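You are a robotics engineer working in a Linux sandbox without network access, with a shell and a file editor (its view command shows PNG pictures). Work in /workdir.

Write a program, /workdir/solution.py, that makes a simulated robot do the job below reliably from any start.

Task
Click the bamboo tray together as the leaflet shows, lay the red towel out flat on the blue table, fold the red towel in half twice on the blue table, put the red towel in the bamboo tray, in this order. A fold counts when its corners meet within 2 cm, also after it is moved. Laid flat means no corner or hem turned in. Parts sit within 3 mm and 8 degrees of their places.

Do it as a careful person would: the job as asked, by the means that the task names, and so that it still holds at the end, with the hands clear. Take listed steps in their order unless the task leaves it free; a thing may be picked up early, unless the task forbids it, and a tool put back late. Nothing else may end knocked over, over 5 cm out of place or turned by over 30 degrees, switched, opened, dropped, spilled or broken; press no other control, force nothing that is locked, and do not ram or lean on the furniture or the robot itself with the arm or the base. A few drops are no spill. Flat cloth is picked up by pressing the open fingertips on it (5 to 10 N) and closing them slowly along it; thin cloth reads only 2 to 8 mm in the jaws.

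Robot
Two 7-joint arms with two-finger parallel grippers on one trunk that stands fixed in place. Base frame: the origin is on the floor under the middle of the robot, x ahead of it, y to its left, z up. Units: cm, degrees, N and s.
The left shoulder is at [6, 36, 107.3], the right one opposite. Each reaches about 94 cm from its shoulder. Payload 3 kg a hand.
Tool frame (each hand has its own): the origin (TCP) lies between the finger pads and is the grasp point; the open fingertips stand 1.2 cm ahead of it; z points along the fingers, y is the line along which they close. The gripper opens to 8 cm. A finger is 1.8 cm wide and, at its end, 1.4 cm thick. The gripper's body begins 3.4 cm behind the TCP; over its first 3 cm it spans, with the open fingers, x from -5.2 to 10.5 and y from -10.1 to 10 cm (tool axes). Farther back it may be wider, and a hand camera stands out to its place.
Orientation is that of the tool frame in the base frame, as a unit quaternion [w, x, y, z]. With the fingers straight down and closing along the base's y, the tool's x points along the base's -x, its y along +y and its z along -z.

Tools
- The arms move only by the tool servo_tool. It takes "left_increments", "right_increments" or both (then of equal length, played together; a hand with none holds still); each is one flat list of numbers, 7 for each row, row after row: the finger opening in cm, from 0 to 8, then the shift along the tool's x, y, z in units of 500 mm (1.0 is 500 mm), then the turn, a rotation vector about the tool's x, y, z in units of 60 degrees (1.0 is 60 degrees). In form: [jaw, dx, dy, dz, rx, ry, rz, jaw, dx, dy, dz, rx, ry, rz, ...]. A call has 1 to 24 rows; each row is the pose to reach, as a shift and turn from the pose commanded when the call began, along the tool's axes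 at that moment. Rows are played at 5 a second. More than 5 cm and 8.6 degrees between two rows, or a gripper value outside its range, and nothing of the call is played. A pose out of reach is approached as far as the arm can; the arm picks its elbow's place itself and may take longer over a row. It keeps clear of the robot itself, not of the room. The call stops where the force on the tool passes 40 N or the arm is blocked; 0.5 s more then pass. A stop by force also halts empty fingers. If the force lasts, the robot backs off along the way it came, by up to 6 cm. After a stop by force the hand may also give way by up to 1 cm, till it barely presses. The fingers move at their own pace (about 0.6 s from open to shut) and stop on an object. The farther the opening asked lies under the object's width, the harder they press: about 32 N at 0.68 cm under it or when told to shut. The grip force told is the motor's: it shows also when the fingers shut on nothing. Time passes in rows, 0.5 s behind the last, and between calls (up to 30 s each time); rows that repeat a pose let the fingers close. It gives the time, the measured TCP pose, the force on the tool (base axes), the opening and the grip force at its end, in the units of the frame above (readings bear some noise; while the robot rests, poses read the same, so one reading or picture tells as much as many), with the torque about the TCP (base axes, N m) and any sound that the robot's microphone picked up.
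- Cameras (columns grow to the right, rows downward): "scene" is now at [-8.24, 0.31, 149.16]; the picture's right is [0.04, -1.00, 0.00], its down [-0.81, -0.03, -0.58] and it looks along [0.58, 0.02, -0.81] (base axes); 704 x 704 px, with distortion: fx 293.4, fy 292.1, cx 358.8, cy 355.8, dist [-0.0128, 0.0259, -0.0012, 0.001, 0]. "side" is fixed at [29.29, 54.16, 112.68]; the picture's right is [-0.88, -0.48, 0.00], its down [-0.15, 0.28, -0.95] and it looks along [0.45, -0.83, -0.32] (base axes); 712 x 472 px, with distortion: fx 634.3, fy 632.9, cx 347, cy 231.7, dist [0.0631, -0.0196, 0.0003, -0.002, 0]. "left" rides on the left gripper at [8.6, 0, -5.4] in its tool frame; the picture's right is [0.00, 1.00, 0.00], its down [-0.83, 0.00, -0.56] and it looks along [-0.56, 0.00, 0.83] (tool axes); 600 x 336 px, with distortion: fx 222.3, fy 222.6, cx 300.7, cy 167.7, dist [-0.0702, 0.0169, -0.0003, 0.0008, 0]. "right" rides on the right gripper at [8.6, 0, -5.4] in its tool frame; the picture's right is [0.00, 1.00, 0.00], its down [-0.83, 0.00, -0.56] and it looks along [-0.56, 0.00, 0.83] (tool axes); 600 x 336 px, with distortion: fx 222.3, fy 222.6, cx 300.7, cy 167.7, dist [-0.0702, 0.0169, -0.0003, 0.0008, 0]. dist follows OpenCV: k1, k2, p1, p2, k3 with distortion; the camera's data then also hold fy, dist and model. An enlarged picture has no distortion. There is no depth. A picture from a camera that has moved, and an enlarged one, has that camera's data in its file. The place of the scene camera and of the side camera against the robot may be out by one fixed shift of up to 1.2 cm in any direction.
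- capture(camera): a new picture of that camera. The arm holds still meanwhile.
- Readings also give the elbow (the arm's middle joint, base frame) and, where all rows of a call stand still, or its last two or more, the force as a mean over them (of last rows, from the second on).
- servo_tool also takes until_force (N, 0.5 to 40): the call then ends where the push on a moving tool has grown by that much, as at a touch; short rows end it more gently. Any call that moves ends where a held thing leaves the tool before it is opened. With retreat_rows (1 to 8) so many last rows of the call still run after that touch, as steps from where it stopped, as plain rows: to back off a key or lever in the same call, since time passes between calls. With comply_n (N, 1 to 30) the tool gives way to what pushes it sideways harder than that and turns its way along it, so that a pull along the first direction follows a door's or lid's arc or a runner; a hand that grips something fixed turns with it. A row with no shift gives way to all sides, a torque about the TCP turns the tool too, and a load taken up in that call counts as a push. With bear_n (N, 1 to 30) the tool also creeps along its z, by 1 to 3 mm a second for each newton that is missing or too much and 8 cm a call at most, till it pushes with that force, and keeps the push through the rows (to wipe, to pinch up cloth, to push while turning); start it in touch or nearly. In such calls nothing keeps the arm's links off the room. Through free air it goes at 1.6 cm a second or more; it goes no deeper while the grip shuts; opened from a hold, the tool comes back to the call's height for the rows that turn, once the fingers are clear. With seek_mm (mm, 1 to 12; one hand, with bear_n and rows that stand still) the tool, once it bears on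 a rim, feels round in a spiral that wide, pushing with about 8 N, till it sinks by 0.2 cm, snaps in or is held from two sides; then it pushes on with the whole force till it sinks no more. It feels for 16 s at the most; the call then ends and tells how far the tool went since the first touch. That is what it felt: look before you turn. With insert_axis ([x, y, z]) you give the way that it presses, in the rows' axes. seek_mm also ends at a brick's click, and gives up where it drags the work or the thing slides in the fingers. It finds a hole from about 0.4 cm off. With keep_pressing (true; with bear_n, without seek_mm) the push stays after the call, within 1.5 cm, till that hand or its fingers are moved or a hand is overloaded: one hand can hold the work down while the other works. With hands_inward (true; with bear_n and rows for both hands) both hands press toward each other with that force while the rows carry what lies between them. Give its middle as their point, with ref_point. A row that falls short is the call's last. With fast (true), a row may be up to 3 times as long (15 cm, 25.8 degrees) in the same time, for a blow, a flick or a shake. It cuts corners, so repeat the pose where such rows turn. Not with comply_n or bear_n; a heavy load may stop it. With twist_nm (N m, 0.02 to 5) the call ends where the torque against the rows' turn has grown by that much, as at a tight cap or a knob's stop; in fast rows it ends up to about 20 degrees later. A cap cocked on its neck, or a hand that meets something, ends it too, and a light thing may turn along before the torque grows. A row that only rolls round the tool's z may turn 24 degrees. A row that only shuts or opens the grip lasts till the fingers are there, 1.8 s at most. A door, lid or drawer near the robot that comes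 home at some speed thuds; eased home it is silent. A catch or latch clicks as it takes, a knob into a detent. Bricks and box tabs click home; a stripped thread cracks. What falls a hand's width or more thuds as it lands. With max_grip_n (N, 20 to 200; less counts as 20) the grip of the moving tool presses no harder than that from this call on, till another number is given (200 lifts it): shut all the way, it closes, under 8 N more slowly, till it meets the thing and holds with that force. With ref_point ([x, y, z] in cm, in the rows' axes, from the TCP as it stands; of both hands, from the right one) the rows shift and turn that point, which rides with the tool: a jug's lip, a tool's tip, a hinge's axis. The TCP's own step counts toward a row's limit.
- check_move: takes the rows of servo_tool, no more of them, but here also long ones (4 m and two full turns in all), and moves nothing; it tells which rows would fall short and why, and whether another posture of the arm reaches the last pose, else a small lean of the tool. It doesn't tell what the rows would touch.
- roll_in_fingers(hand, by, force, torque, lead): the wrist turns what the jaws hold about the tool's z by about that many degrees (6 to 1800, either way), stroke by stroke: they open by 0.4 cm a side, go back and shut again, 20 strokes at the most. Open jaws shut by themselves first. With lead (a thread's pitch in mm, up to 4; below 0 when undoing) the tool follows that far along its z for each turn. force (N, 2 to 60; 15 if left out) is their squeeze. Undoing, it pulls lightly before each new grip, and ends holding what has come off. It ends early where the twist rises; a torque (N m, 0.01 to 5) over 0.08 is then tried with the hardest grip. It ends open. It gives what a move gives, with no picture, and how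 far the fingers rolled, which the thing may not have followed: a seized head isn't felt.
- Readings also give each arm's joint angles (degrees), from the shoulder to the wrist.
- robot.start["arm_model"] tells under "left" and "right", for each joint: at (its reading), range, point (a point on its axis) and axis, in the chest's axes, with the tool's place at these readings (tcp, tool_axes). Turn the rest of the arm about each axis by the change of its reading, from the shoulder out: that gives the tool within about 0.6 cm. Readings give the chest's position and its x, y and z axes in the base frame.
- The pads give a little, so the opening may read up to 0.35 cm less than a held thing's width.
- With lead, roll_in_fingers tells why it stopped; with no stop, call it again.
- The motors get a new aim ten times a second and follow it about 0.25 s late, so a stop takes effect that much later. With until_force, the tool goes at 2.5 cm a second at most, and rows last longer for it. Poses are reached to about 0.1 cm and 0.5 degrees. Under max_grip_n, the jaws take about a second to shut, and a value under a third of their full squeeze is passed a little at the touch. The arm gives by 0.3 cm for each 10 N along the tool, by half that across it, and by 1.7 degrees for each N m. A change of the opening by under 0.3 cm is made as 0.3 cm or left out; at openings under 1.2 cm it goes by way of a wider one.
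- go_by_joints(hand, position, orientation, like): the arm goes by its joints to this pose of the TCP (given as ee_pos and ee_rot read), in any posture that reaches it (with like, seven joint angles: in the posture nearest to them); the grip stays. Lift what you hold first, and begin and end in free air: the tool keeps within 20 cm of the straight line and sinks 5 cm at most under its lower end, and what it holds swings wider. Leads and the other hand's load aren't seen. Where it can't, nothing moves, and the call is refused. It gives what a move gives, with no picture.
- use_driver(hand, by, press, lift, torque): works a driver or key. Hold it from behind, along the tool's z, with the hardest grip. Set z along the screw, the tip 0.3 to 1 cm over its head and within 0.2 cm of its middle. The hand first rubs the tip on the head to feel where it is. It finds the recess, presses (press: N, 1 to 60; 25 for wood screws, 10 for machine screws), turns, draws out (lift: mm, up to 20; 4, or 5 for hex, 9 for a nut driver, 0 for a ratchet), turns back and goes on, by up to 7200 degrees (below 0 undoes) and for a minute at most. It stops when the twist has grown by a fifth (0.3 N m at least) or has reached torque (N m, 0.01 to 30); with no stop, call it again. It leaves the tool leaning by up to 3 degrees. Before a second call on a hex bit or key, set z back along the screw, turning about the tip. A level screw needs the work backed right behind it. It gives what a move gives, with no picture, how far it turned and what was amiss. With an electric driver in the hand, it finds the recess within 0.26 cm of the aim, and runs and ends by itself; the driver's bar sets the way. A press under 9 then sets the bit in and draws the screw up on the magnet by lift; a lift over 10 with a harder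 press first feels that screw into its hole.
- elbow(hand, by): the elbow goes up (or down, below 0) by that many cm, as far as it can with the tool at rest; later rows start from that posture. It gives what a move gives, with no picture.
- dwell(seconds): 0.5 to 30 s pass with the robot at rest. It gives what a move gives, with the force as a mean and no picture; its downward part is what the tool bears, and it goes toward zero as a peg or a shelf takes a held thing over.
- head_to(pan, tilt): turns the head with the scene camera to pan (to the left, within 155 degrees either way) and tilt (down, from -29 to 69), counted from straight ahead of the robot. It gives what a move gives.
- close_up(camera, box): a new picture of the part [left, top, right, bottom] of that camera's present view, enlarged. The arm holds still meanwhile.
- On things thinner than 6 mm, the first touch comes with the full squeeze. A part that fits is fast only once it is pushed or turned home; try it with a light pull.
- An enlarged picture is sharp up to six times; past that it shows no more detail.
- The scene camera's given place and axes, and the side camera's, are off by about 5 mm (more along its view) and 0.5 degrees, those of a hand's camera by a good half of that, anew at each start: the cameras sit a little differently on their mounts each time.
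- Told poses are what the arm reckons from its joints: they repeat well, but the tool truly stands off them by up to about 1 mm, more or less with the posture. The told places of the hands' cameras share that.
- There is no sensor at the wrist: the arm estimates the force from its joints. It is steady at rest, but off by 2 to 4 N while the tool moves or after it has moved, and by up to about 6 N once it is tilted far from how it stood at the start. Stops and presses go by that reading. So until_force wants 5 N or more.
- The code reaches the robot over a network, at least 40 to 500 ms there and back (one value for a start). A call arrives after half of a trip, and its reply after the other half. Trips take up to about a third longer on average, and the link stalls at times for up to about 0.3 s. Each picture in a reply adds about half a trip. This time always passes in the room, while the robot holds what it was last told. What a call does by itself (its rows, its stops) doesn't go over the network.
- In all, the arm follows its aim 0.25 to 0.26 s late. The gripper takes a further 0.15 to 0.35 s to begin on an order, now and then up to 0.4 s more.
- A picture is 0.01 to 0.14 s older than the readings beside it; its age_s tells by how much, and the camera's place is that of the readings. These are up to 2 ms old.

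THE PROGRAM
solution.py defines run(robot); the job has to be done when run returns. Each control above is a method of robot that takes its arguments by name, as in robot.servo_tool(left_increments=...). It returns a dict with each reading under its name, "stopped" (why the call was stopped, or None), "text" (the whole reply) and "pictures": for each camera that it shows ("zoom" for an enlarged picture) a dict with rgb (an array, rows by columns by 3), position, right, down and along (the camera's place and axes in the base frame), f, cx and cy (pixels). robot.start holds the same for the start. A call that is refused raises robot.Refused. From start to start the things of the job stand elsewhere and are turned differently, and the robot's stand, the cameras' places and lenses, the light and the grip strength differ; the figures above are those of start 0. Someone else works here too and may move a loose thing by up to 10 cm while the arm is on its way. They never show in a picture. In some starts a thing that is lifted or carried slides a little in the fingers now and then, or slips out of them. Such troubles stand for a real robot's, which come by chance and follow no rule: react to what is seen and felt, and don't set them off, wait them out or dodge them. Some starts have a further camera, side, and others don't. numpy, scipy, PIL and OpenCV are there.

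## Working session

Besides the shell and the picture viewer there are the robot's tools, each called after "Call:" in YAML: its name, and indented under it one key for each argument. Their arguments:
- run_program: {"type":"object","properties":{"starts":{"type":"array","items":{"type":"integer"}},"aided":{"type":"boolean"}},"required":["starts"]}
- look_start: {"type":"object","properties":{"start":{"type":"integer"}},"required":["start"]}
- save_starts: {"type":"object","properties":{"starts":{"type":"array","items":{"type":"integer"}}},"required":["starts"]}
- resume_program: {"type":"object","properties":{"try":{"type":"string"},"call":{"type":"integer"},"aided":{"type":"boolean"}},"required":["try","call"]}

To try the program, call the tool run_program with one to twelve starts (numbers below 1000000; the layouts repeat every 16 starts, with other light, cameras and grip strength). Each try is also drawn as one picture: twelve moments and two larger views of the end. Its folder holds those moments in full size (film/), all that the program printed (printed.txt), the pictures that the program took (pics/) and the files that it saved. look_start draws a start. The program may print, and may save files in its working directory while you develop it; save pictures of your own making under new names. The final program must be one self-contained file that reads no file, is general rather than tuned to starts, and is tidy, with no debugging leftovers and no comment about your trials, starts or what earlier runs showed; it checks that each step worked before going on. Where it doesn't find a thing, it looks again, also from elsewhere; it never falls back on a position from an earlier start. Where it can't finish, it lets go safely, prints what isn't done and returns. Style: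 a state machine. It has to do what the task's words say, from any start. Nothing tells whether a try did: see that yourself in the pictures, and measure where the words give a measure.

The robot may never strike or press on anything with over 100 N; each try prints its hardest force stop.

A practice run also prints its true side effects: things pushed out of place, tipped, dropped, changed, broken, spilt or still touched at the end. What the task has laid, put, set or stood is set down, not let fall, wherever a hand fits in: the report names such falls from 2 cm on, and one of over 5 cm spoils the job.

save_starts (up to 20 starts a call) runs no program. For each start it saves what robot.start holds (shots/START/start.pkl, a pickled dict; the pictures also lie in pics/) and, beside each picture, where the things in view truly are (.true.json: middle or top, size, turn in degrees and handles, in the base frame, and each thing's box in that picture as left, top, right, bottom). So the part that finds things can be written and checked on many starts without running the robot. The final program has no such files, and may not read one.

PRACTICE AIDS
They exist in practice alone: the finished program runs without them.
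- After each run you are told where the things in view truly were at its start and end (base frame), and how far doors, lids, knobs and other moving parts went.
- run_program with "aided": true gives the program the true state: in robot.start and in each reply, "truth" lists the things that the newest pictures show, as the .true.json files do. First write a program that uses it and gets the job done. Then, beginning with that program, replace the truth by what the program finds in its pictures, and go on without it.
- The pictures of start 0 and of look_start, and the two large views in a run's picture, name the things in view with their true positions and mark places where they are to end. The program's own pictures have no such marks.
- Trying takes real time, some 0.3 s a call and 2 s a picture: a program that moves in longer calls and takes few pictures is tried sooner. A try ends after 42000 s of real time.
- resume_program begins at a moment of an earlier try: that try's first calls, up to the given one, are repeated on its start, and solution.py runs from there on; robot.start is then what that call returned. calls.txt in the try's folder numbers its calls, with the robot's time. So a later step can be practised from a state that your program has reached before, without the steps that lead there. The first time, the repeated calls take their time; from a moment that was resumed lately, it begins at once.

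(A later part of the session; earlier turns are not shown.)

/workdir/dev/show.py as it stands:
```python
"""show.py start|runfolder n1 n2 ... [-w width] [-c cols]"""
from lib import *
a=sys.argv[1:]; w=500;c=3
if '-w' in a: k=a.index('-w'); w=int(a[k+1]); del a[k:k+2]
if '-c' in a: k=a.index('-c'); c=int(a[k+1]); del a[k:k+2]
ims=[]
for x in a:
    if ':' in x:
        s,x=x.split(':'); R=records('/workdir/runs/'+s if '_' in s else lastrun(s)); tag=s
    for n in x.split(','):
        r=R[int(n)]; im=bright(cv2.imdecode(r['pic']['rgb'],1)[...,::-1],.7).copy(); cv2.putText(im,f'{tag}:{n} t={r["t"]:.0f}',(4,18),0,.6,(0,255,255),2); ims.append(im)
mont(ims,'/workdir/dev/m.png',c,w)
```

```bash
cd /workdir; cat src/h_assembly.py
```

```text
# ---------------------------------------------------------------- putting the tray together

def top_grip(kind, along=0.0):
    """The tool in the frame of a standing part that it holds from above."""
    return hand_at((along, 0, SHAPES[kind].high[2] - 0.5), 0)


class Assembly(Workplace):
    """The states that click the parts into the tray. The right hand does the work, the left helps."""

    fumbled = None              # where the next part lay when the fingers last failed to take it
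    mirages = ()                # places where a close look showed no part after all

    @property
    def kind(self):
        """The part of the leaflet's next step."""
        return next(kind for k, (kind, _) in enumerate(SITES) if k not in self.seated)

    def open_table(self, points):
        """Which points lie on the bare table within the right hand's reach."""
        return self.bare(points, 1) & (np.linalg.norm((points - shoulder("right"))[..., :2], axis=-1) < 94)

    def parts_in(self, view, inside):
        """The loose parts that a view shows on the table, or inside the tray, as (score, kind, pose)."""
        if inside:
            kinds = [self.kind]
            where = spot(self.tray), TOP + FLOOR, lambda points: in_tray(self.tray, points)
        else:
            kinds = sorted((kind for k, (kind, _) in enumerate(SITES) if k not in self.seated), key="block".__eq__)
            where = spot(self.table) + 30 * X, TOP, self.open_table
        found, known = [], self.seated_parts()
        for kind in kinds:
            pose, score = find_part(view, kind, *where, self.tray, known)
            if score > 0.6 and (kind == self.kind or score < 1): log("  seen", view.n, kind, score, *(() if pose is None else (spot(pose), is_lying(pose), versus(view, kind, pose))))  #DEV
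            if score > 0.7:
                red = sample(view.colour("towel"), view.project(carry(pose, SHAPES[kind].core))).mean()
                if red > 0.03: log("  red", red)  #DEV
                doubt = 0.25 * sum(np.linalg.norm(middle_of(kind, pose) - point) < 3 for point in self.mirages)
                found.append((score * (red < 0.12) - doubt, kind, pose))
                known = known + [(SHAPES[kind], pose)]
        return found

    def part_near(self, view, point):
        """The next part's pose and score in a view of the right hand: on the table, in the tray or at its site."""
        kind, tray = self.kind, self.tray
        known = [self.own_hand(), *self.seated_parts(), *((SHAPES[other], at) for other, at in self.loose[1:])]
        found = [find_part(view, kind, point, floor, lambda p: region(p) & (np.linalg.norm(p - point, axis=-1) < 20), tray, known)
                 for floor, region in ((TOP, self.open_table), (TOP + FLOOR, lambda p: in_tray(tray, p, -2)))]
        colour = part_colour(view, kind, point, tray)
        found += [search(view, SHAPES[kind], [tray @ site], cells((-0.4, 0.5), (-0.4, 0.5), 0.2), colour, 0.2, 1, known)
                  for k, (other, site) in enumerate(SITES) if other == kind and k not in self.seated
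                  if sample(colour, view.project(carry(tray @ site, SHAPES[kind].core))).mean() > 0.6]
        log("  near", view.n, *((round(s, 2), spot(p), is_lying(p), versus(view, kind, p)) for p, s in found if s > 0.4))  #DEV
        return max(found, key=lambda item: item[1])

    def find_again(self):
        """Look from above for the part that was last under the right hand."""
        point = spot(self.arms.pose("right")) * [1, 1, 0] + TOP * Z
        self.arms.park(jaw=8.0)
        self.follow_tray()
        self.arms.travel({"right": looking_at(point, 33, 180, 22)})
        pose, score = self.part_near(self.eyes.hand("right"), point)
        if score < 0.6:
            return self.find_parts
        self.loose[0] = self.kind, pose
        return self.pick

    def looks_for_parts(self):
        """Ever wider looks for the parts; each gives what it shows and the score that ends the search."""
        (x, y, _), front, middle = spot(self.tray), self.front, self.table[1, 3]
        yield self.parts_in(self.eyes.scene((front, front + 48), (middle - 36, middle + 26)), False), SURE
        yield self.parts_in(self.eyes.scene((x - 20, x + 20), (y - 20, y + 20)), True), SURE
        for aside in (-36, 36):
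            yield self.parts_in(self.eyes.scene((front, front + 60), (middle + aside - 32, middle + aside + 32)), False), 1.1
        for heading in (270, 200) if self.kind != "rail" else ():
            self.arms.travel({"right": looking_at((front + 26, middle - 6, TOP), 38, heading, 0)})
            yield self.parts_in(self.eyes.hand("right"), False), 1.15

    def find_parts(self):
        """Find the next part; if it shows nowhere, the towel may lie on it."""
        self.arms.park(jaw=8.0)
        self.follow_tray()
        seen, best = [], 0
        for found, enough in self.looks_for_parts():
            seen = sorted(seen + found, key=lambda item: (item[1] != self.kind, -item[0]))
            best = max([score for score, kind, _ in seen if kind == self.kind], default=0)
            if best > enough:
                break
        self.loose = []
        for _, kind, pose in seen:
            if all(np.linalg.norm(middle_of(kind, pose) - middle_of(*other)) > 2.5 for other in self.loose):
                self.loose.append((kind, pose))
        return self.draw_tray_near if best > (SURE if self.kind == "rail" else 0.8) else self.draw_towel_aside

    def draw_tray_near(self):
        """Slide the tray toward the robot if its far side is out of easy reach."""
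        def effort(tray):
            return max(min(strain("right", tray @ site @ flip @ top_grip(kind)) for flip in (np.eye(4), HALF_TURN))
                       for k, (kind, site) in enumerate(SITES) if k not in self.seated)

        log("  effort", effort(self.tray))  #DEV
        if effort(self.tray) > 0.05 and not in_tray(self.tray, spot(self.loose[0][1])):
            options = [(3 * effort(tray) + 0.02 * np.linalg.norm(way), tray)
                       for way in cells((-20, 0), (-6, 7), 2.0) for tray in [shift(*way) @ self.tray]
                       if on_table(self.table, carry(tray, TRAY_BODY.corners), 1).all()]
            for cost, tray in sorted(options, key=lambda item: item[0]):
                if cost < 3 * effort(self.tray) and self.way_is_clear(tray):
                    log("  slide", spot(self.tray), spot(tray), effort(tray))  #DEV
                    self.slide_tray(tray)
                    break
        return self.pick

    def plan_grasp(self, pose, lift=0.0):
        """The best way to take the next part: the tool's pose, the opening, the part's pose in the tool, the room."""
        kind, lying, others = self.kind, is_lying(pose), self.obstacles()
        shape, middle, heading = SHAPES[kind], middle_of(kind, pose), bearing(pose[:3, 0])
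        openings = [{"rail": 3.6, "board": 7.2, "block": 6.2}[kind]] if lying else [3.6, 2.4]
        height = middle[2] - shape.high[1] + TIP + 0.15 + lift if lying else pose[2, 3] + shape.high[2] - 0.5
        tilts = (0, 8, -8) if kind == "rail" else (0,) if lying else (0, 8, -8, 16, -16, 24, -24, 32, -32)
        hands, options = {opening: hand_shape(opening) for opening in openings}, []
        for flip, along, lean, tilt, opening in itertools.product(
                (0, 180), (0, 1.2, -1.2, 2.4, -2.4), (0, 10, -10, 20, -20), tilts, openings):
            if lying and (along < 0 or lean < 0):
                continue
            corner = 0.9 * abs(np.sin(np.radians(lean))) + lying * (opening / 2 + 1.4) * abs(np.sin(np.radians(tilt)))
            square = hand_at((*middle[:2], height + corner), heading + flip) @ shift(along, 0, 0)
            tool = square @ turn(X, tilt) @ turn(Y, -lean)
            cost = strain("right", tool) + abs(along) / shape.high[0] + abs(lean) / 50 + abs(tilt) / (30 - 20 * lying)
            cost += abs(winding("right", tool)) / 2000 + (openings[0] - opening) / 2
            options.append((cost, tool, opening, inverse(square @ turn(Y, -lean)) @ pose))
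        least, best = np.inf, None
        for cost, tool, opening, held in sorted(options, key=lambda item: item[0]):
            if cost >= least:
                break
            room = min(gap(hands[opening], tool, others), carry(tool, hands[opening].prisms[0].corners)[:, 2].min() - TOP)
            cost += 2 * max(0, 1.2 - room) + 5 * max(0, 0.3 - room)
            if cost < least:
                least, best = cost, (tool, opening, held, room)
        log("  grasp", least, "room", best[3], best[1], spot(best[0]), slant(best[0]), winding("right", best[0]))  #DEV
        return best

    def pick(self):
        """Look at the next part from close by, take it and lift it."""
        arms, (kind, pose) = self.arms, self.loose[0]
        tool, opening, _, _ = self.plan_grasp(pose)
        aside = tool[:3, 1] * np.sign(tool[:3, 1] @ (shoulder("right") - spot(tool))) * [1, 1, 0]
        arms.travel({"right": shift(*(4.5 * aside + 9 * Z)) @ tool}, jaw=max(opening, 3.6))
        view = self.eyes.hand("right")
        hidden = [self.own_hand()] + [(SHAPES[other], at) for other, at in self.loose[1:]]
        pose, score = search(view, SHAPES[kind], [slid(pose, (0, 0, yaw)) for yaw in range(-12, 13, 3)],
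                             cells((-2, 2.1), (-2, 2.1), 0.25), part_colour(view, kind, spot(pose), self.tray), 0.25, 2, hidden)
        log("  close", view.n, score, difference(self.loose[0][1], pose)[[0, 1, 5]], versus(view, kind, pose))  #DEV
        if score < SURE:
            other, merit = self.part_near(view, spot(pose))
            if merit > max(0.75, score + 0.2):
                self.loose[0] = kind, other
                return self.pick
            if score < 0.55:
                self.mirages += (middle_of(*self.loose[0]),)
                return self.find_parts
        self.loose[0] = kind, pose
        around = view.project(middle_of(kind, pose) + cells((-5, 5), (-5, 5), 0.5, -0.6))
        tool, opening, held, room = self.plan_grasp(pose, 0.35 * (sample(view.colour("towel"), around).mean() > 0.03))
        if room < 0.15 or self.fumbled is not None and np.linalg.norm(middle_of(kind, pose) - self.fumbled) < 2:
            return self.shove
        self.fumbled = middle_of(kind, pose)
        above = tool @ shift(0, 0, -5)
        arms.travel({"right": above}, height=above[2, 3] + 4, step=4.5, jaw=opening)
        if not arms.move("right", tool, step=1.5, until_force=10):
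            raise Trouble(f"the fingers do not get down round the {kind}")
        arms.grip(["right"], 0)
        across = {"rail": 1.0}.get(kind, SHAPES[kind].high[2]) if is_lying(pose) else 1.3
        log("  gripped", arms.width("right"), arms.reading["right_finger_force"], arms.force("right"))  #DEV
        if abs(arms.width("right") - across) > 0.35:
            arms.grip(["right"], opening)
            raise Trouble(f"the {kind} is not squarely in the fingers")
        self.held, self.fumbled = held, None
        arms.move("right", raised(tool, 2.5), raised(shift(*(aside * 1.5)) @ tool, 9), step=3)
        self.check_hold()
        return self.stand_up if is_lying(pose) else self.align

    def shove(self):
        """Press on a part that is hard to take, and slide it to where the fingers have room round it."""
        arms, (kind, pose), others = self.arms, self.loose[0], self.obstacles()
        top = np.r_[middle_of(kind, pose)[:2], carry(pose, SHAPES[kind].points)[:, 2].max()]
        open_hand, shut_hand = hand_shape(6), hand_shape(0)
        start = max((tips_at(top, bearing(pose[:3, 0]) + quarter) for quarter in range(0, 360, 90)),
                    key=lambda tool: min(1, gap(shut_hand, tool, others)) - strain("right", tool))

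        def merit(way):
            grasps = [tips_at(top + way - 1.1 * Z, bearing(pose[:3, 0]) + flip) for flip in (0, 180)]
            return (max(min(1.5, gap(open_hand, tool, others)) - strain("right", tool) for tool in grasps)
                    + sum(min(1.5, gap(SHAPES[kind], shift(*(way * share)) @ pose, others)) for share in (0.3, 0.65, 1))
                    - 9 * (not on_table(self.table, top + way, 5)) - np.linalg.norm(way) / 30)

        way = max((far * toward(angle) for far in (4, 7) for angle in range(0, 360, 20)), key=merit)
        self.fumbled = None
        arms.travel({"right": raised(start, 5)}, height=top[2] + 9, step=4.5, jaw=0)
        if not arms.move("right", raised(start, -0.5), step=0.5, until_force=6):
            touch = arms.pose("right")
            arms.play({"right": [(0, shift(*(way * share)) @ touch) for share in np.r_[0, 0, np.linspace(0, 1, 12)]]}, bear_n=6)
        log("  shoved", top, way, tips(arms.pose("right")), arms.force("right"))  #DEV
        arms.rise(["right"], 8)
        return self.find_again

    def check_hold(self):
        if self.arms.width("right") < 0.6:
            raise Trouble(f"the {self.kind} has slipped out of the fingers")

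    def stand_up(self):
        """Turn a lying part upright: the left hand takes its end and rolls it, the right takes it anew."""
        arms, kind = self.arms, self.kind
        shape = SHAPES[kind]
        way = np.sign(self.held[0, 0])                       # the part's x along the tool's x, or against it
        level = hand_at((self.front + 15, -6, TOP + 17), -75)
        flat = motion(np.r_[0, 0, 0, 0, np.degrees(np.arcsin(way * self.held[2, 0])), 0])
        arms.travel({"right": level @ flat}, step=4.5)
        part = arms.pose("right") @ self.held @ (np.eye(4) if way > 0 else HALF_TURN)
        reach = shape.high[0] - 1.1
        hold = shift(-reach, 0, 2.7 if kind == "rail" else shape.middle[2]) @ turn(Y, 90) @ HALF_TURN
        roll = -90 * np.sign(part[:3, 2] @ np.cross(level[:3, 0], Z))
        lying = part @ shift(*shape.middle) @ turn(X, -4 * np.sign(part[2, 1]) * (kind == "rail")) @ shift(*-shape.middle)
        left = lying @ hold
        ready = turn(left[:3, 2], roll) @ left
        ready = placed(ready, spot(left) - 12 * left[:3, 2])
        arms.travel({"left": hand_at(spot(ready) + [0, 12, 8], 180)}, jaw=4.5)
        if not (arms.move("left", ready, step=9) and arms.move("left", left @ shift(0, 0, -5), step=9)
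                and arms.move("left", left, step=2.5, rest=1)):
            raise Trouble("the left hand does not reach the part")
        arms.grip(["left"], 0)
        log("  left holds", arms.width("left"), arms.force("left"), arms.force("right"))  #DEV
        if abs(arms.width("left") - 1.3) > 0.35:
            raise Trouble(f"the left hand has missed the {kind}")
        arms.grip(["right"], 8.0)
        self.held = None
        upright = placed(ready, spot(left))
        right = upright @ inverse(hold) @ top_grip(kind, max(0, 4.5 - reach))
        arms.move("right", raised(right, 4))
        arms.move("left", upright, step=9, rest=1)
        arms.move("right", right, jaw=4.0, step=1.5, rest=1)
        arms.grip(["right"], 0)
        log("  right holds", arms.width("right"), arms.force("left"), arms.force("right"))  #DEV
        if abs(arms.width("right") - 1.3) > 0.35:
            raise Trouble(f"the right hand has missed the {kind}")
        self.held = inverse(arms.pose("right")) @ arms.pose("left") @ inverse(hold)
        arms.grip(["left"], 4.5)
        arms.move("left", upright @ shift(0, 0, -10), hand_at(spot(ready) + [0, 12, 8], 180), step=9)
        return self.align

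    def held_in(self, view):
        """The held part's pose in the tool as the hand's camera shows it; it may have slid in the fingers."""
        tool, hidden, fits = self.arms.pose("right"), [self.own_hand()], []
        for along, pitch in itertools.product((0, 0.3, -0.3, 0.9, -0.9), (0, 8, -8)):
            def held(n):
                return motion([along + n[0], n[1], n[2], 0, pitch + n[3], 0]) @ self.held

            numbers, (share,) = fit(lambda n: [(view, view.camera, SHAPES[self.kind], tool @ held(n), hidden)],
                                    np.array([0.5, 0.1, 0.4, 3] if pitch else [0.5, 0.1, 0.1, 0.25]), (14, 6, 3, 2))
            fits.append((share - 0.02 * abs(along) - 0.12 * bool(pitch), held(numbers)))
        share, held = max(fits, key=lambda item: item[0])
        log("  held", view.n, share, difference(np.eye(4), held @ inverse(self.held))[[0, 1, 2, 4]], "before", versus(view, self.kind, tool @ self.held), "after", versus(view, self.kind, tool @ held))  #DEV
        pickle.dump((view.n, self.kind, self.held, self.tray), open("held.pkl", "ab"))  #DEV
        if share < 0.4:
            raise Trouble(f"the {self.kind} sits askew in the fingers")
        return held

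    def align(self):
        """Carry the held part to its place, and see from high and from low how the tray and the part stand."""
        arms, kind = self.arms, self.kind

        def cost(item):
            tool = self.tray @ item[1] @ inverse(self.held)
            crowded = max(0, 1 - gap(hand_shape(2), tool, self.surroundings(self.loose[1:])))
            unwinding = abs(winding("right", tool) - winding("right", arms.pose("right")))
            return strain("right", tool) + 3 * crowded + unwinding / 900

        def look(aside, height):
            inward = unit((spot(self.tray) - spot(self.tray @ site)) * [1, 1, 0])
            goal = placed(self.tray @ site, spot(self.tray @ site) * [1, 1, 0] + aside * inward + (TOP + RIM + height) * Z)
            arms.travel({"right": goal @ inverse(self.held)}, height=TOP + 13, step=4.5)
            self.check_hold()
            return self.eyes.hand("right")

        def hidden():
            return [self.own_hand(), (SHAPES[kind], arms.pose("right") @ self.held), *self.seated_parts()]

        self.site = min(((k, site @ flip) for k, (other, site) in enumerate(SITES) for flip in (np.eye(4), HALF_TURN)
                         if other == kind and k not in self.seated), key=cost)
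        site = self.site[1]
        self.tray = self.tray_in(look(10, 12), hidden())
        view = look(4, 3.5)
        self.held = self.held_in(view)
        numbers, (share,) = fit(lambda n: [(view, view.camera, TRAY_WITH_PINS, slid(self.tray, n), hidden())],
                                np.array([0.2, 0.2, 0.5]), (6, 4, 2.5, 2))
        self.tray = slid(self.tray, numbers)
        log("  low", share, numbers, versus(view, "tray", self.tray))  #DEV
        return self.insert if share > 0.4 else self.align

    def enter_slot(self, site):
        """Dip one corner into the slot, bring it up against its side and its end, and swing the rest in after it."""
        arms, length, grip = self.arms, SHAPES[self.kind].high[0], inverse(self.held)
        end = np.sign(grip[0, 3] + 0.5 * grip[0, 0])
        side = np.sign(site[:3, 1] @ (shoulder("right") - spot(site)))

        def dipped(depth, back, aside, roll, rise=0.8):
            """The tool's pose with the leading corner that deep and that far from its place."""
            corner = np.array([end * length, side * 0.6, 0])
            return (site @ shift(*(corner + [-end * back, -side * aside, RIM - FLOOR - depth]))
                    @ turn(Y, end * np.degrees(rise / length)) @ turn(X, -side * roll) @ shift(*-corner) @ grip)

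        arms.move("right", dipped(-1.5, 0.7, 0.3, 10), dipped(-0.4, 0.7, 0.3, 10), step=2, rest=2)
        arms.move("right", dipped(0.27, 0.7, 0.3, 10), dipped(0.3, 0.7, 0.3, 10), dipped(0.42, 0.7, -0.2, 10),
                  *(dipped(0.7 - roll / 40, 0.7, -0.15, roll) for roll in (8, 6, 4, 2, 0)),
                  dipped(0.7, -0.2, -0.05, 0), step=0.17)
        log("  slid", difference(dipped(0.7, -0.2, -0.05, 0), arms.pose("right")), arms.force("right"))  #DEV
        arms.move("right", *(dipped(0.7, max(-0.5, 0.6 * rise - 0.68), -0.05, 0, rise) for rise in np.linspace(0.7, 0, 8)),
                  dipped(1.6, -0.45, -0.05, 0, 0), step=0.2, until_force=12)
        log("  swung", difference(dipped(1.6, -0.1, -0.05, 0, 0), arms.pose("right")), arms.force("right"))  #DEV
        arms.play({"right": [(0, arms.pose("right"))] * 5}, bear_n=12)

    def enter_pins(self, site):
        """Lower the rail's feet onto the pins, feeling round if they land on top, and press till it clicks."""
        arms, home, clicks = self.arms, site @ inverse(self.held), self.arms.clicks
        arms.move("right", raised(home, 2.5), raised(home, 1.5), step=2, rest=2)
        arms.move("right", raised(home, 0.55), step=0.2, until_force=5)
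        log("  eased", difference(home, arms.pose("right")), arms.force("right"))  #DEV
        if arms.pose("right")[2, 3] > home[2, 3] + 0.68:
            arms.play({"right": [(0, arms.pose("right"))] * 3}, bear_n=10, seek_mm=3, insert_axis=(-home[2, :3]).tolist())
            log("  sought", difference(home, arms.pose("right")), arms.force("right"), extra(arms.reading))  #DEV
        for force in (12, 22, 30):
            if arms.clicks == clicks and arms.pose("right")[2, 3] < home[2, 3] + 0.75:
                arms.play({"right": [(0, arms.pose("right"))] * 6}, bear_n=force)
                log("  pressed", force, difference(home, arms.pose("right")), arms.force("right"))  #DEV
        if arms.clicks == clicks and arms.pose("right")[2, 3] < home[2, 3] + 0.4:
            arms.move("right", raised(arms.pose("right"), -1.6), step=0.08)
            log("  forced", difference(home, arms.pose("right")), arms.force("right"))  #DEV
        if arms.clicks == clicks:
            raise Trouble("the rail has not clicked home")

    def insert(self):
        """Put the held part in, check that it is home and let go of it."""
        arms, kind = self.arms, self.kind
        index, site = self.site[0], self.tray @ self.site[1]
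        if kind == "rail":
            self.enter_pins(site)
        else:
            self.enter_slot(site)
            log("  home", difference(site @ inverse(self.held), arms.pose("right")), arms.force("right"))  #DEV
            if abs(difference(site, arms.pose("right") @ self.held)[2]) > 0.35:
                raise Trouble(f"the {kind} has not gone down into its slot")
        arms.grip(["right"], 4.0)
        self.held = None
        self.seated.append(index)
        self.loose = []
        arms.rise(["right"], 8)
        view = self.eyes.hand("right")  #DEV
        pickle.dump((view.n, kind, site, self.tray), open("seat.pkl", "ab"))  #DEV
        log("  seated", view.n, versus(view, kind, site), versus(view, "tray", self.tray))  #DEV
        return self.carry_on

    def put_part_down(self):
        """Set a part that a hand still holds down in the tray, or under the left hand on the table."""
        arms = self.arms
        holding = [hand for hand in HANDS if arms.jaw[hand] == 0 and arms.width(hand) > 0.6]
        if "right" in holding and self.held is not None:
            if arms.pose("left")[2, 2] > -0.5:
                arms.grip(["left"], 5.0)
                arms.move("left", arms.pose("left") @ shift(0, 0, -12))
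            arms.move("right", raised(arms.pose("right"), 4), step=1)
            if arms.width("right") > 0.6 and arms.reading["stopped"] is None:
                heading = wrap(bearing(self.tray[:3, 0]), 200, 180)
                arms.travel({"right": hand_at(spot(self.tray) + 9 * Z, heading)}, height=TOP + 14, step=4.5)
            holding = ["right"]
        for hand in holding[::-1]:
            arms.move(hand, placed(arms.pose(hand), [*spot(arms.pose(hand))[:2], TOP + 1.5]), step=0.5, until_force=6)
            arms.grip([hand], min(8.0, arms.width(hand) + 2.5))
            arms.move(hand, arms.pose(hand) @ shift(0, 0, -6), step=2)
        self.held = None
```

View /workdir/runs/030_start280/film.png

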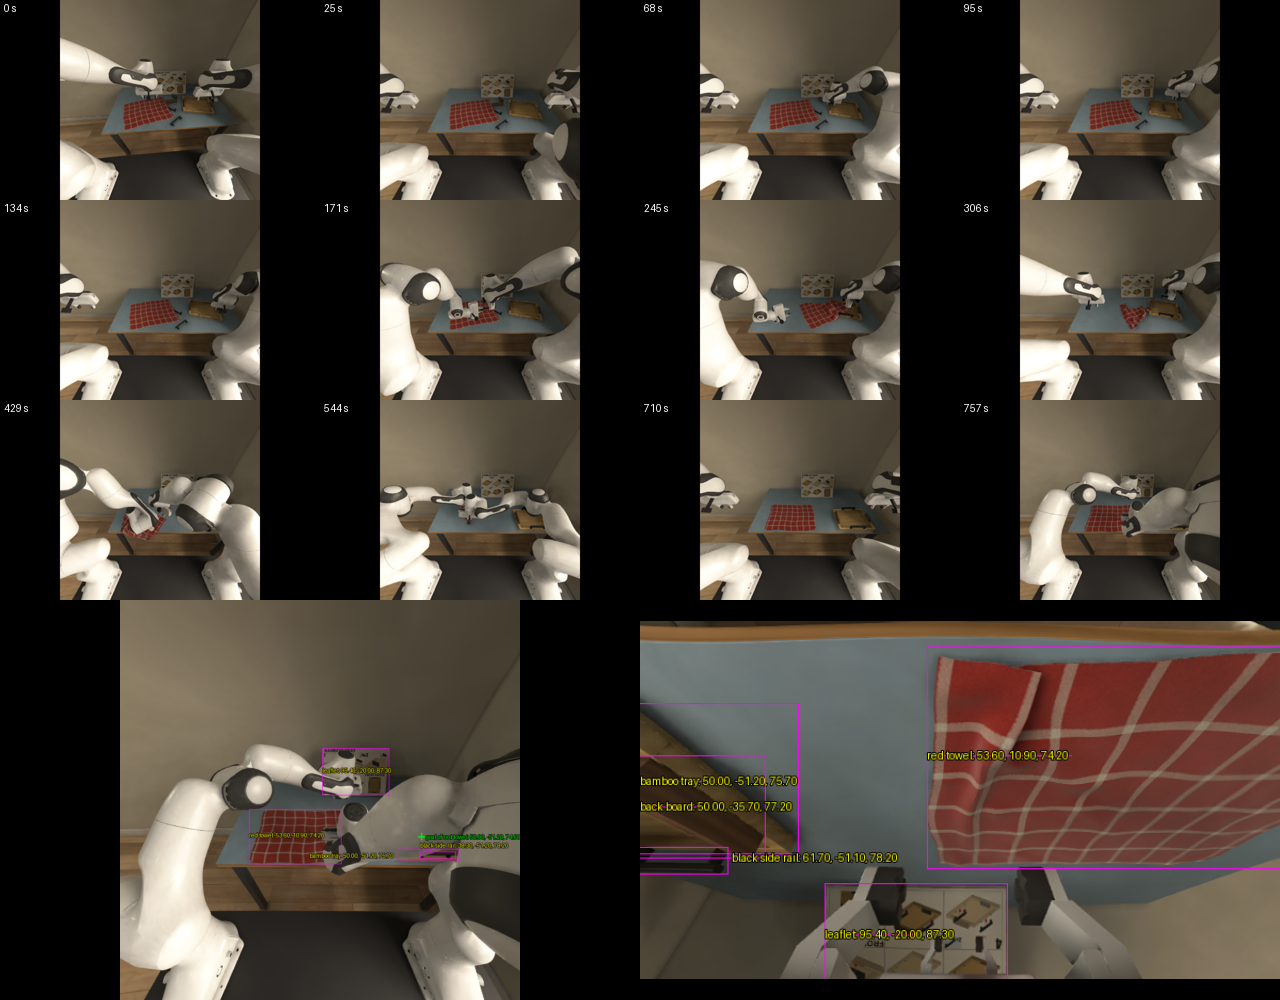

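```bash
cd /workdir/runs; awk '$1>199 && $1<278' 030_start280/log.txt | sed 's/array//g' | tr -s ' ' | cut -c1-190 | head -24; echo; grep -n -m1 -B14 "TROUBLE" 030_start287/log.txt | sed 's/array//g' | tr -s ' ' | cut -c1-220; echo; grep -n -m1 -B3 -A22 "TROUBLE" 030_start281/log.txt | sed 's/array//g' | tr -s ' ' | cut -c1-260
```

```text
 199.7 seated 27 err [-0.08 -0.04 0.05] yaw -0.6 tilt 0/0.0 err [ 0.02 0.05 -0.07] yaw -0.6 tilt 0/0.0
 199.7 == find_parts 3
 202.4 elbow right [0.19, -17.49, 133.6] [-60.2, -48.5, 30.0, 154.1, 23.3, 71.9, -46.8]
 204.2 ! joints [] [] [('left', [35.08, 50.02, 108.11], [1, -46, -24, 155, -18, 70, -10]), ('right', [35.01, -50.0, 107.95], [-26, -42, 0, 155, 0, 67, -26])]
 204.2 tray in view 28 1.63 [-0.04 -0.08 0.11] err [-0.02 -0.03 -0.07] yaw -0.5 tilt 0/0.0
 204.2 seen 29 rail 0.81 [ 62.92 -17.31 75. ] True err [-0.06 0.07 -0.14] yaw 0.1 tilt 94/94.0
 204.2 red 0.19
 204.2 seen 31 rail 1.19 [ 62.93 -17.32 75. ] True err [-0.06 0.06 -0.15] yaw -0.2 tilt 94/94.0
 204.2 == draw_tray_near 3
 204.2 effort 0.00
 204.2 == pick 3
 204.2 grasp 0.02 room 2.98 3.60 [ 60.57 -15.47 75.35] [0. 0. 0.] 31.19
 211.4 close 32 0.79 [0.06 0. 0.01] err [-0. 0.07 -0.12] yaw -0.3 tilt 94/94.0
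 211.4 near 32 (np.float64(0.8), ([ 62.87, -17.36, 75. ]), np.True_, 'err [-0. 0.07 -0.13] yaw -0.3 tilt 94/94.0')
 211.4 grasp 0.02 room 2.98 3.60 [ 60.52 -15.5 75.7 ] [0. 0. 0.] 31.09
 222.4 gripped 1.22 39.00 [-0.5 0.4 0.3]
 223.8 == stand_up 3
 237.1 left holds 1.76 [5.6 2.7 2.1] [-4.4 -2.8 1.5]
 237.1 TROUBLE the left hand has missed the rail
 237.1 == recover 3
 251.6 == find_again 3
 254.2 elbow right [-5.88, -26.02, 136.01] [-35.3, -42.7, 8.7, 155.2, 6.4, 67.3, -31.3]
 255.3 ! joints [] [] [('left', [34.95, 50.0, 107.95], [-24, -42, -2, 156, -2, 67, -24]), ('right', [34.99, -50.04, 108.02], [-26, -42, 0, 155, 0, 67, -26])]
 255.3 tray in view 33 1.03 [-0.05 -0.06 0.17] err [-0.04 -0. -0.07] yaw -0.5 tilt 0/0.0

81- 236.5 == find_parts 3
82- 239.7 elbow right [-4.39, -23.61, 135.71] [-42.6, -43.7, 14.9, 155.1, 11.3, 67.9, -35.7]
83- 241.3 ! joints [] [] [('left', [35.01, 50.01, 107.92], [-6, -44, -18, 155, -13, 68, -14]), ('right', [34.96, -50.01, 107.97], [-26, -42, 0, 156, 0, 67, -26])]
84- 241.3 tray in view 27 1.59 [-0.13 -0.08 0.04] err [-0.07 -0.22 -0.07] yaw -0.4 tilt 0/0.0
85- 241.3 seen 28 rail 1.39 [ 49.83 -27.17 75. ] True err [0.26 0.08 0.02] yaw -0.1 tilt 94/94.0
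86- 241.3 == draw_tray_near 3
87- 241.3 effort 0.00
88- 241.3 == pick 3
89- 241.3 grasp 0.01 room 2.25 3.60 [ 47.87 -24.91 75.35] [0. 0. 0.] 26.10
90- 249.0 close 29 1.14 [-0.22 -0.01 0.03] err [ 0.03 0.06 -0.16] yaw -0.5 tilt 94/94.0
91- 249.0 grasp 0.01 room 2.25 3.60 [ 48.17 -24.88 75.35] [0. 0. 0.] 25.73
92- 256.2 gripped 1.12 36.40 [-1.5 0.8 1.1]
93- 257.9 == stand_up 3
94- 260.1 ! {} ['heard: thud', 'stopped in row 6 (right hand): the held thing left the tool; the commanded pose is now the measured one'] [('right', ([11.16, 35.78]))] [('right', [50.67, -16.19, 90.51], [-2, 6, 25, 139, 
95: 260.1 TROUBLE what the hand held has slipped out of it

22- 51.4 grasp 0.79 room 1.74 3.60 [76.05 1.47 78.7 ] [ 3.39 -15.64 0. ] 74.09
23- 57.2 gripped 1.15 37.10 [1.4 0.7 1.6]
24- 58.6 ! {} ['stopped in row 4 (right hand): the held thing left the tool; the commanded pose is now the measured one'] [] 
25: 58.6 TROUBLE what the hand held has slipped out of it
26- 58.6 == recover 0
27- 58.6 == find_again 0
28- 61.6 elbow right [-5.61, -25.43, 135.91] [-37.2, -43.1, 10.2, 155.4, 7.7, 67.5, -32.7]
29- 62.7 ! joints [] [] [('left', [34.99, 49.97, 108.01], [-10, -44, -14, 155, -10, 68, -17]), ('right', [35.0, -49.99, 108.0], [-26, -42, 0, 155, 0, 67, -26])]
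30- 62.7 tray in view 12 1.62 [-0.08 -0.04 -0.03] err [-0.1 -0.1 -0.07] yaw -0.1 tilt 0/0.0
31- 68.0 near 13 (np.float64(1.67), ([75.59, 1.94, 74.6 ]), np.True_, 'err [-0.07 -0. 0.09] yaw -0.5 tilt 90/90.0')
32- 68.0 == pick 0
33- 68.0 grasp 31.63 room -3.44 7.20 [78.08 -0.57 75.35] [0. 0. 0.] 61.33
34- 72.4 close 14 1.62 [0.04 0. 0. ] err [-0.01 -0. 0.04] yaw 0.1 tilt 90/90.0
35- 72.4 grasp 31.59 room -3.43 7.20 [78.06 -0.51 75.35] [0. 0. 0.] 61.89
36- 72.4 == shove 0
37- 76.9 ! {} ['right hand out of reach, approached as far as the arm can: row 12 (row 12: the arm is stretched; short by 0.3 '] [('right', ([ 2.92, 10.16]))] [('right', [77.44, 1.57, 84.22], [21, 81, 30, 23, -30, 79, 24])]
38- 77.8 ! {} ['right hand out of reach, approached as far as the arm can: row 1 (row 1: the arm is stretched; short by 0.8 cm'] [('right', ([2.27, 7.74]))] [('right', [77.48, 1.52, 83.54], [20, 81, 30, 24, -30, 78, 27])]
39- 78.8 TROUBLE the right arm finds no posture: it found no way there; nothing moved
40- 78.8 == recover 0
41- 78.8 == find_again 0
42- 80.1 ! {'fast': True} ['right hand out of reach, approached as far as the arm can: row 1 (row 1: the arm is stretched; short by 2.4 cm'] [('right', ([68.16, 5.98]))] [('right', [77.34, 1.46, 93.68], [21, 71, 26, 27, -24, 84, 26])]
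43- 85.1 elbow right [-5.81, -25.69, 136.0] [-36.1, -43.0, 9.3, 155.3, 6.9, 67.7, -31.9]
44- 86.9 ! joints [] [] [('left', [34.98, 49.96, 108.02], [-10, -44, -14, 155, -10, 68, -17]), ('right', [35.06, -50.01, 107.97], [-26, -42, 0, 155, 0, 67, -26])]
45- 86.9 tray in view 15 1.62 [-0.08 -0.04 -0.04] err [-0.1 -0.1 -0.07] yaw -0.1 tilt 0/0.0
46- 92.1 near 16 (np.float64(1.67), ([75.58, 1.96, 74.6 ]), np.True_, 'err [-0.05 -0. 0.08] yaw -0.5 tilt 90/90.0')
47- 92.1 == pick 0
```

```bash
cd /workdir; cat src/g_place.py src/f_eyes.py; sed -n '/^class Outline/,$p' src/d_find.py
```

```text
# ---------------------------------------------------------------- the workplace

# The leaflet's steps: the part and where it sits in the tray's frame.
SITES = [("board", shift(15.4, 0, FLOOR) @ turn(Z, 90)),
         ("block", shift(-15.4, 0, FLOOR) @ turn(Z, 90)),
         ("rail", shift(0, 11.7, RIM)),
         ("rail", shift(0, -11.7, RIM))]
SURE = 1.0                      # score of a thing that is seen well
HALF_TURN = turn(Z, 180)


class Workplace:
    """What is known of the table and the things on it, and the states that find them."""

    def __init__(self, robot):
        self.arms = Arms(robot)
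        self.eyes = Eyes(robot, self.arms)
        self.table = self.leaflet = self.tray = None
        self.seated = []            # indices of the sites that are done
        self.loose = []             # (kind, pose) of the parts on the table, the next one first
        self.held = None            # pose of the held part in the frame of the right tool

    @property
    def front(self):
        return self.table[0, 3]

    def bare(self, points, margin):
        """Which points lie on the table, in front of the leaflet or beside it."""
        local = carry(inverse(self.leaflet), points)
        return on_table(self.table, points, margin) & ((local[..., 0] < -margin) | (np.abs(local[..., 1]) > 23 + margin))

    def seated_parts(self):
        return [(SHAPES[SITES[k][0]], self.tray @ SITES[k][1]) for k in self.seated]

    def surroundings(self, loose):
        return [(BEHIND_LEAFLET, self.leaflet)] + [(SHAPES[kind], pose) for kind, pose in loose]

    def obstacles(self):
        """All that a hand must keep clear of, but for the next part."""
        return self.surroundings(self.loose[1:]) + [(TRAY_WALLS, self.tray)] + self.seated_parts()

    def own_hand(self):
        return Shape(fingers(self.arms.width("right")), pitch=2), self.arms.pose("right")

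    def look_round(self):
        """Find the table, the leaflet and the tray with the scene camera."""
        self.arms.park(jaw=8.0)
        for pan, tilt in ((0, 42), (-12, 46), (8, 38)):
            self.eyes.aim_head(pan, tilt)
            view = self.eyes.scene((26, 118), (-84, 74))
            self.table, table_score = find_table(view)
            self.leaflet, _ = find_leaflet(view, self.table)
            self.tray, tray_score = find_tray(view, self.table)
            log("table", table_score, spot(self.table), "tray", tray_score)  #DEV
            if table_score > 0.5 and tray_score > SURE:
                return self.calibrate
        raise Trouble("the table and the tray are not in sight")

    def tray_in(self, view, hidden_by=()):
        """The tray's pose in a view, near its last one or as far off as someone may have moved it."""
        found = [search(view, TRAY, [self.tray @ turn(Z, yaw) for yaw in np.linspace(-1.5 * reach, 1.5 * reach, count)],
                        cells((-reach, reach + 0.1), (-reach, reach + 0.1), step), view.colour("tray"), step, 1, hidden_by)
                 for reach, count, step in ((2, 5, 0.25), (12, 13, 0.6))]
        pose, score = max(found, key=lambda item: item[1])
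        log("  tray in view", view.n, score, difference(self.tray, pose)[[0, 1, 5]], versus(view, "tray", pose))  #DEV
        if score < SURE:
            raise Trouble("the tray is not where it was")
        return pose

    def follow_tray(self):
        """Check with the scene camera whether the tray still stands where it did."""
        x, y, _ = spot(self.tray)
        pose = self.tray_in(self.eyes.scene((x - 30, x + 30), (y - 30, y + 30)), self.seated_parts())
        if np.any(apart(pose, self.tray) > [0.8, 2]):
            self.tray = pose

    def calibrate(self):
        """Learn the mounting errors of the right hand's camera and the scene camera from the tray."""
        views, middle = [], np.minimum(spot(self.tray), [66, 99, 99])
        for distance, heading, lean, aside in ((40, 180, -10, (0, 4)), (28, 100, -15, (0, 0)),
                                               (28, 260, 10, (0, 0)), (20, 320, 0, (-8, 0))):
            self.arms.travel({"right": looking_at(middle + [*aside, RIM], distance, heading, lean)})
            views.append((self.eyes.hand("right"), [self.own_hand()]))
        self.tray = self.tray_in(*views[0])
        numbers, shares = fit(lambda n: [(view, view.told @ motion(n[:6]), TRAY, slid(self.tray, n[6:]), hidden)
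                                         for view, hidden in views],
                              np.array([0.3, 0.3, 0.5, 0.35, 0.35, 0.35, 1, 1, 2]), (16, 10, 6, 4, 2.5, 1.5))
        log("calibrated", numbers[:6], np.array(shares), versus(views[0][0], "tray", slid(self.tray, numbers[6:])))  #DEV
        if min(shares) < 0.5:
            return self.look_round
        self.eyes.error["right"], self.tray = numbers[:6], slid(self.tray, numbers[6:])
        self.arms.park(["right"])
        view = self.eyes.scene((26, 118), (-84, 74))
        numbers, shares = fit(lambda n: [(view, view.told @ motion(n[:6]), shape, pose, ()) for shape, pose in
                                         ((TRAY, self.tray), (TABLE, slid(self.table, n[6:])))],
                              np.array([0.9, 0.9, 0.9, 0.5, 0.5, 0.5, 2, 2, 0.2]), (9, 6, 4, 2.5, 1.5))
        log("scene", numbers[:6], np.array(shares), spot(slid(self.table, numbers[6:])))  #DEV
        if shares[0] < 0.5:
            return self.look_round
        self.eyes.error["scene"], self.table = numbers[:6], slid(self.table, numbers[6:])
        view.camera = view.told @ motion(numbers[:6])
        self.leaflet, _ = find_leaflet(view, self.table)
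        self.calibrated = True
        return self.carry_on

    def way_is_clear(self, goal):
        way = np.r_[spot(goal)[:2] - spot(self.tray)[:2], wrap(bearing(goal[:3, 0]) - bearing(self.tray[:3, 0]))]
        others = self.surroundings(self.loose)
        least = min(1.5, gap(TRAY, self.tray, others) - 0.1)
        return all(gap(TRAY, slid(self.tray, way * share), others) > least for share in np.linspace(0.1, 1, 10))

    def slide_tray(self, goal):
        """Take the tray by a side (its rail, once that is on) and slide it to a pose."""
        arms = self.arms
        grips = [shift(*spot(SITES[k][1])) @ hand_at((0, 0, 3.0 if k in self.seated else -0.2), heading)
                 for k in (2, 3) for heading in (0, 180)]
        swing = wrap(bearing(goal[:3, 0]) - bearing(self.tray[:3, 0]))
        others = self.surroundings(self.loose)

        def cost(grip):
            wound = abs(winding("right", goal @ grip) - winding("right", self.tray @ grip) - swing) > 120
            return 9 * wound + sum(strain("right", tray @ grip) + max(0, 1 - gap(hand_shape(4), tray @ grip, others))
                                   for tray in (self.tray, goal))

        grip = min(grips, key=cost)
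        arms.travel({"right": raised(self.tray @ grip, 14)}, jaw=4.5)
        self.tray = self.tray_in(self.eyes.hand("right"), [self.own_hand(), *self.seated_parts()])
        arms.move("right", raised(self.tray @ grip, 3))
        if not arms.move("right", self.tray @ grip, step=1.5, until_force=10):
            raise Trouble("the hand does not get down to the tray")
        arms.grip(["right"], 0)
        if abs(arms.width("right") - 1.4) > 0.35:
            raise Trouble("the tray is not in the fingers")
        way = np.r_[spot(goal)[:2] - spot(self.tray)[:2], wrap(bearing(goal[:3, 0]) - bearing(self.tray[:3, 0]))]
        arms.move("right", *(slid(self.tray, way * share) @ grip for share in np.linspace(0.1, 1, 10)), step=2)
        self.tray = slid(self.tray, way)
        arms.grip(["right"], 4.5)
        arms.rise(["right"], 14)
        self.tray = self.tray_in(self.eyes.hand("right"), [self.own_hand(), *self.seated_parts()])


# ---------------------------------------------------------------- cameras

class Eyes:
    """Takes pictures and keeps what is learnt about each camera: its mounting error and the table's tint."""

    def __init__(self, robot, arms):
        self.robot, self.arms = robot, arms
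        self.error = {camera: np.zeros(6) for camera in ("scene", *HANDS)}
        self.tint, self.full = {}, dict(robot.start["pictures"])

    def aim_head(self, pan, tilt):
        self.robot.head_to(pan=pan, tilt=tilt)
        self.full["scene"] = self.robot.capture(camera="scene")["pictures"]["scene"]

    def take(self, camera, corners=None):
        height, width = self.full[camera]["rgb"].shape[:2]
        corners = np.clip([0, 0, width, height] if corners is None else corners, 0, [width, height] * 2)
        reply = self.robot.close_up(camera=camera, box=[int(value) for value in corners])
        view = View(reply["pictures"]["zoom"], self.error[camera], self.tint.get(camera))
        self.tint[camera] = view.tint
        keep(self, camera, view, reply)  #DEV
        return view

    def scene(self, x, y):
        """The scene camera's view of a stretch of the table."""
        uv = View(self.full["scene"], self.error["scene"], np.zeros(2)).project(grid(x, y, (TOP, TOP + 6)))
        return self.take("scene", np.r_[uv.min(0), uv.max(0)])

    def hand(self, hand):
        self.arms.reading = self.robot.dwell(seconds=0.5)
        return self.take(hand, (70, 0, 530, 258))


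def looking_at(point, distance, heading, lean):
    """The pose of a hand whose camera has a point in the middle of its picture."""
    pose = hand_at((0, 0, 0), heading, lean)
    return placed(pose, np.asarray(point) - carry(pose, np.array([8.6, 0, -5.4]) + distance * np.array([-0.37, 0, 0.93])))
class Outline:
    """The towel as it shows from above: its area, its four outermost corners in turn and how it fills them."""

    def __init__(self, view, place, height=TOP, step=0.25):
        xs, ys = np.arange(place.front - 12, place.front + 72, step), np.arange(-85, 85, step)
        points = grid(xs, ys, [height]).reshape(len(xs), len(ys), 3)
        uv = view.project(points).astype(np.float32)
        red, blue = (cv2.remap(view.colour(name).astype(np.float32), uv, None, cv2.INTER_LINEAR) > 0.5
                     for name in ("towel", "table"))
        red = cv2.morphologyEx(red.astype(np.uint8), cv2.MORPH_OPEN, disc(1))
        hem = (cv2.dilate(red, disc(1.3 / step)) > 0) & ~blue & place.bare(points, 0.4)
        mask = cv2.morphologyEx(red | hem, cv2.MORPH_CLOSE, disc(0.8 / step))
        rims, _ = cv2.findContours(mask, cv2.RETR_EXTERNAL, cv2.CHAIN_APPROX_NONE)
        rim = max(rims, key=cv2.contourArea, default=None)
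        if rim is None or cv2.contourArea(rim) * step ** 2 < 60:
            raise Trouble("the towel is not in sight")
        self.cloth = points[cv2.drawContours(0 * mask, [rim], 0, 1, -1) > 0]
        self.rim = points[rim[:, 0, 1], rim[:, 0, 0]]
        self.area = len(self.cloth) * step ** 2
        self.corners = widest_four(self.rim[cv2.convexHull(rim, returnPoints=False)[:, 0]])
        self.sides = np.linalg.norm(np.roll(self.corners, -1, 0) - self.corners, axis=1)
        self.first = int(self.sides[1::2].sum() > self.sides[::2].sum())        # the first long side
        within = np.linalg.norm(self.cloth - self.corners[:, None], axis=2) < 7
        self.flaws = np.abs(within.sum(1) * step ** 2 - 43)
        self.dent = -Prism(self.corners - Z * 50, Z * 100).distance(self.rim).min()

    def square_corner(self, k):
        """A corner of an outline that lies square to the table, from the two edges that meet in it."""
        near = self.rim[np.linalg.norm(self.rim - self.corners[k], axis=1) < 6]
        outward = toward(135 + 90 * k).round() + Z
        return np.sort(near * outward, 0)[-len(near) // 3:].mean(0) * outward
```

```bash
cd /workdir/runs; for d in 0[12]*_start* 030_start*; do s=${d##*start}; L=$((s%16)); if [ -f $d/log.txt ] && { [ $L = 8 ] || [ $L = 3 ] || [ $L = 5 ]; }; then echo "$d L$L $(grep -o 'gripped [0-9.]*' $d/log.txt | cut -d' ' -f2 | paste -sd' ') aside=$(grep -c '== draw_towel_aside' $d/log.txt) $(awk '/CLOTH begins/{f=1} f&&/  towel/{print; exit}' $d/log.txt | tr -s ' ' | cut -c1-80)"; fi; done; cd ../dev; python3 show.py 030_start280:31,32,34 030_start275:37,38,48 -w 620 -c 3
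```

```text
011_start24 L8  aside=0 
011_start40 L8  aside=0 
011_start8 L8  aside=0 
017_start101 L5 1.16 aside=0 
017_start104 L8 1.15 1.15 1.15 1.15 aside=0 
017_start99 L3 1.16 aside=4 
018_start115 L3 1.14 5.12 aside=0 
018_start117 L5 1.14 1.14 aside=0 
018_start120 L8 1.17 aside=0 
021_start5 L5 1.15 1.14 1.14 1.14 aside=1  299.9 towel 40 1.00 [48.28 37.32 49.77 32.83] [8.12 0.75 5. 2.62] 1.61
022_start3 L3 1.14 5.12 1.20 1.12 aside=0 
022_start5 L5 1.15 1.14 1.14 1.14 aside=1  301.9 towel 40 1.01 [48.63 36.33 49.17 32.59] [7.5 0.31 2.62 4.19] 0.75
022_start8 L8 1.16 1.19 1.13 1.13 aside=0  274.7 towel 36 0.99 [49.66 30.26 48.97 35.17] [2.12 1.81 0.12 3. ] 2.85
024_start243 L3 1.14 1.21 1.12 1.12 aside=1  363.4 towel 51 0.93 [49.47 34.66 43.64 35.01] [2.25 1.62 3.44 0.75] 1.15
024_start248 L8 1.18 1.14 1.14 1.22 1.14 aside=1  388.4 towel 48 0.67 [42.63 21.33 46.77 34.27] [1.81 3.75 1.38 3.25] 7.53
027_start261 L5 1.16 1.14 0.00 4.12 1.14 1.14 aside=1  439.8 towel 46 0.99 [48.66 35.18 45.94 32.26] [ 8.62 0.25 2. 15.56] 0.80
027_start264 L8 1.16 1.14 1.14 1.12 aside=0  284.8 towel 36 0.98 [49.78 28.95 48.59 35.23] [2.06 0.56 1.81 2.38] 2.02
029_start243 L3  aside=0 
029_start261 L5  aside=0 
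029_start3 L3  aside=0 
029_start5 L5  aside=0 
030_start275 L3 1.13 1.12 1.12 1.12 aside=1  387.6 towel 48 0.94 [49.33 34.66 43.88 35.53] [2.06 0.62 3.62 2.19] 1.39
030_start280 L8 1.14 1.13 1.12 1.12 1.22 1.22 aside=0  350.0 towel 42 0.38 [32.7 9.39 30.54 34.86] [0.31 4.06 7.62 3.94] 5.42
```

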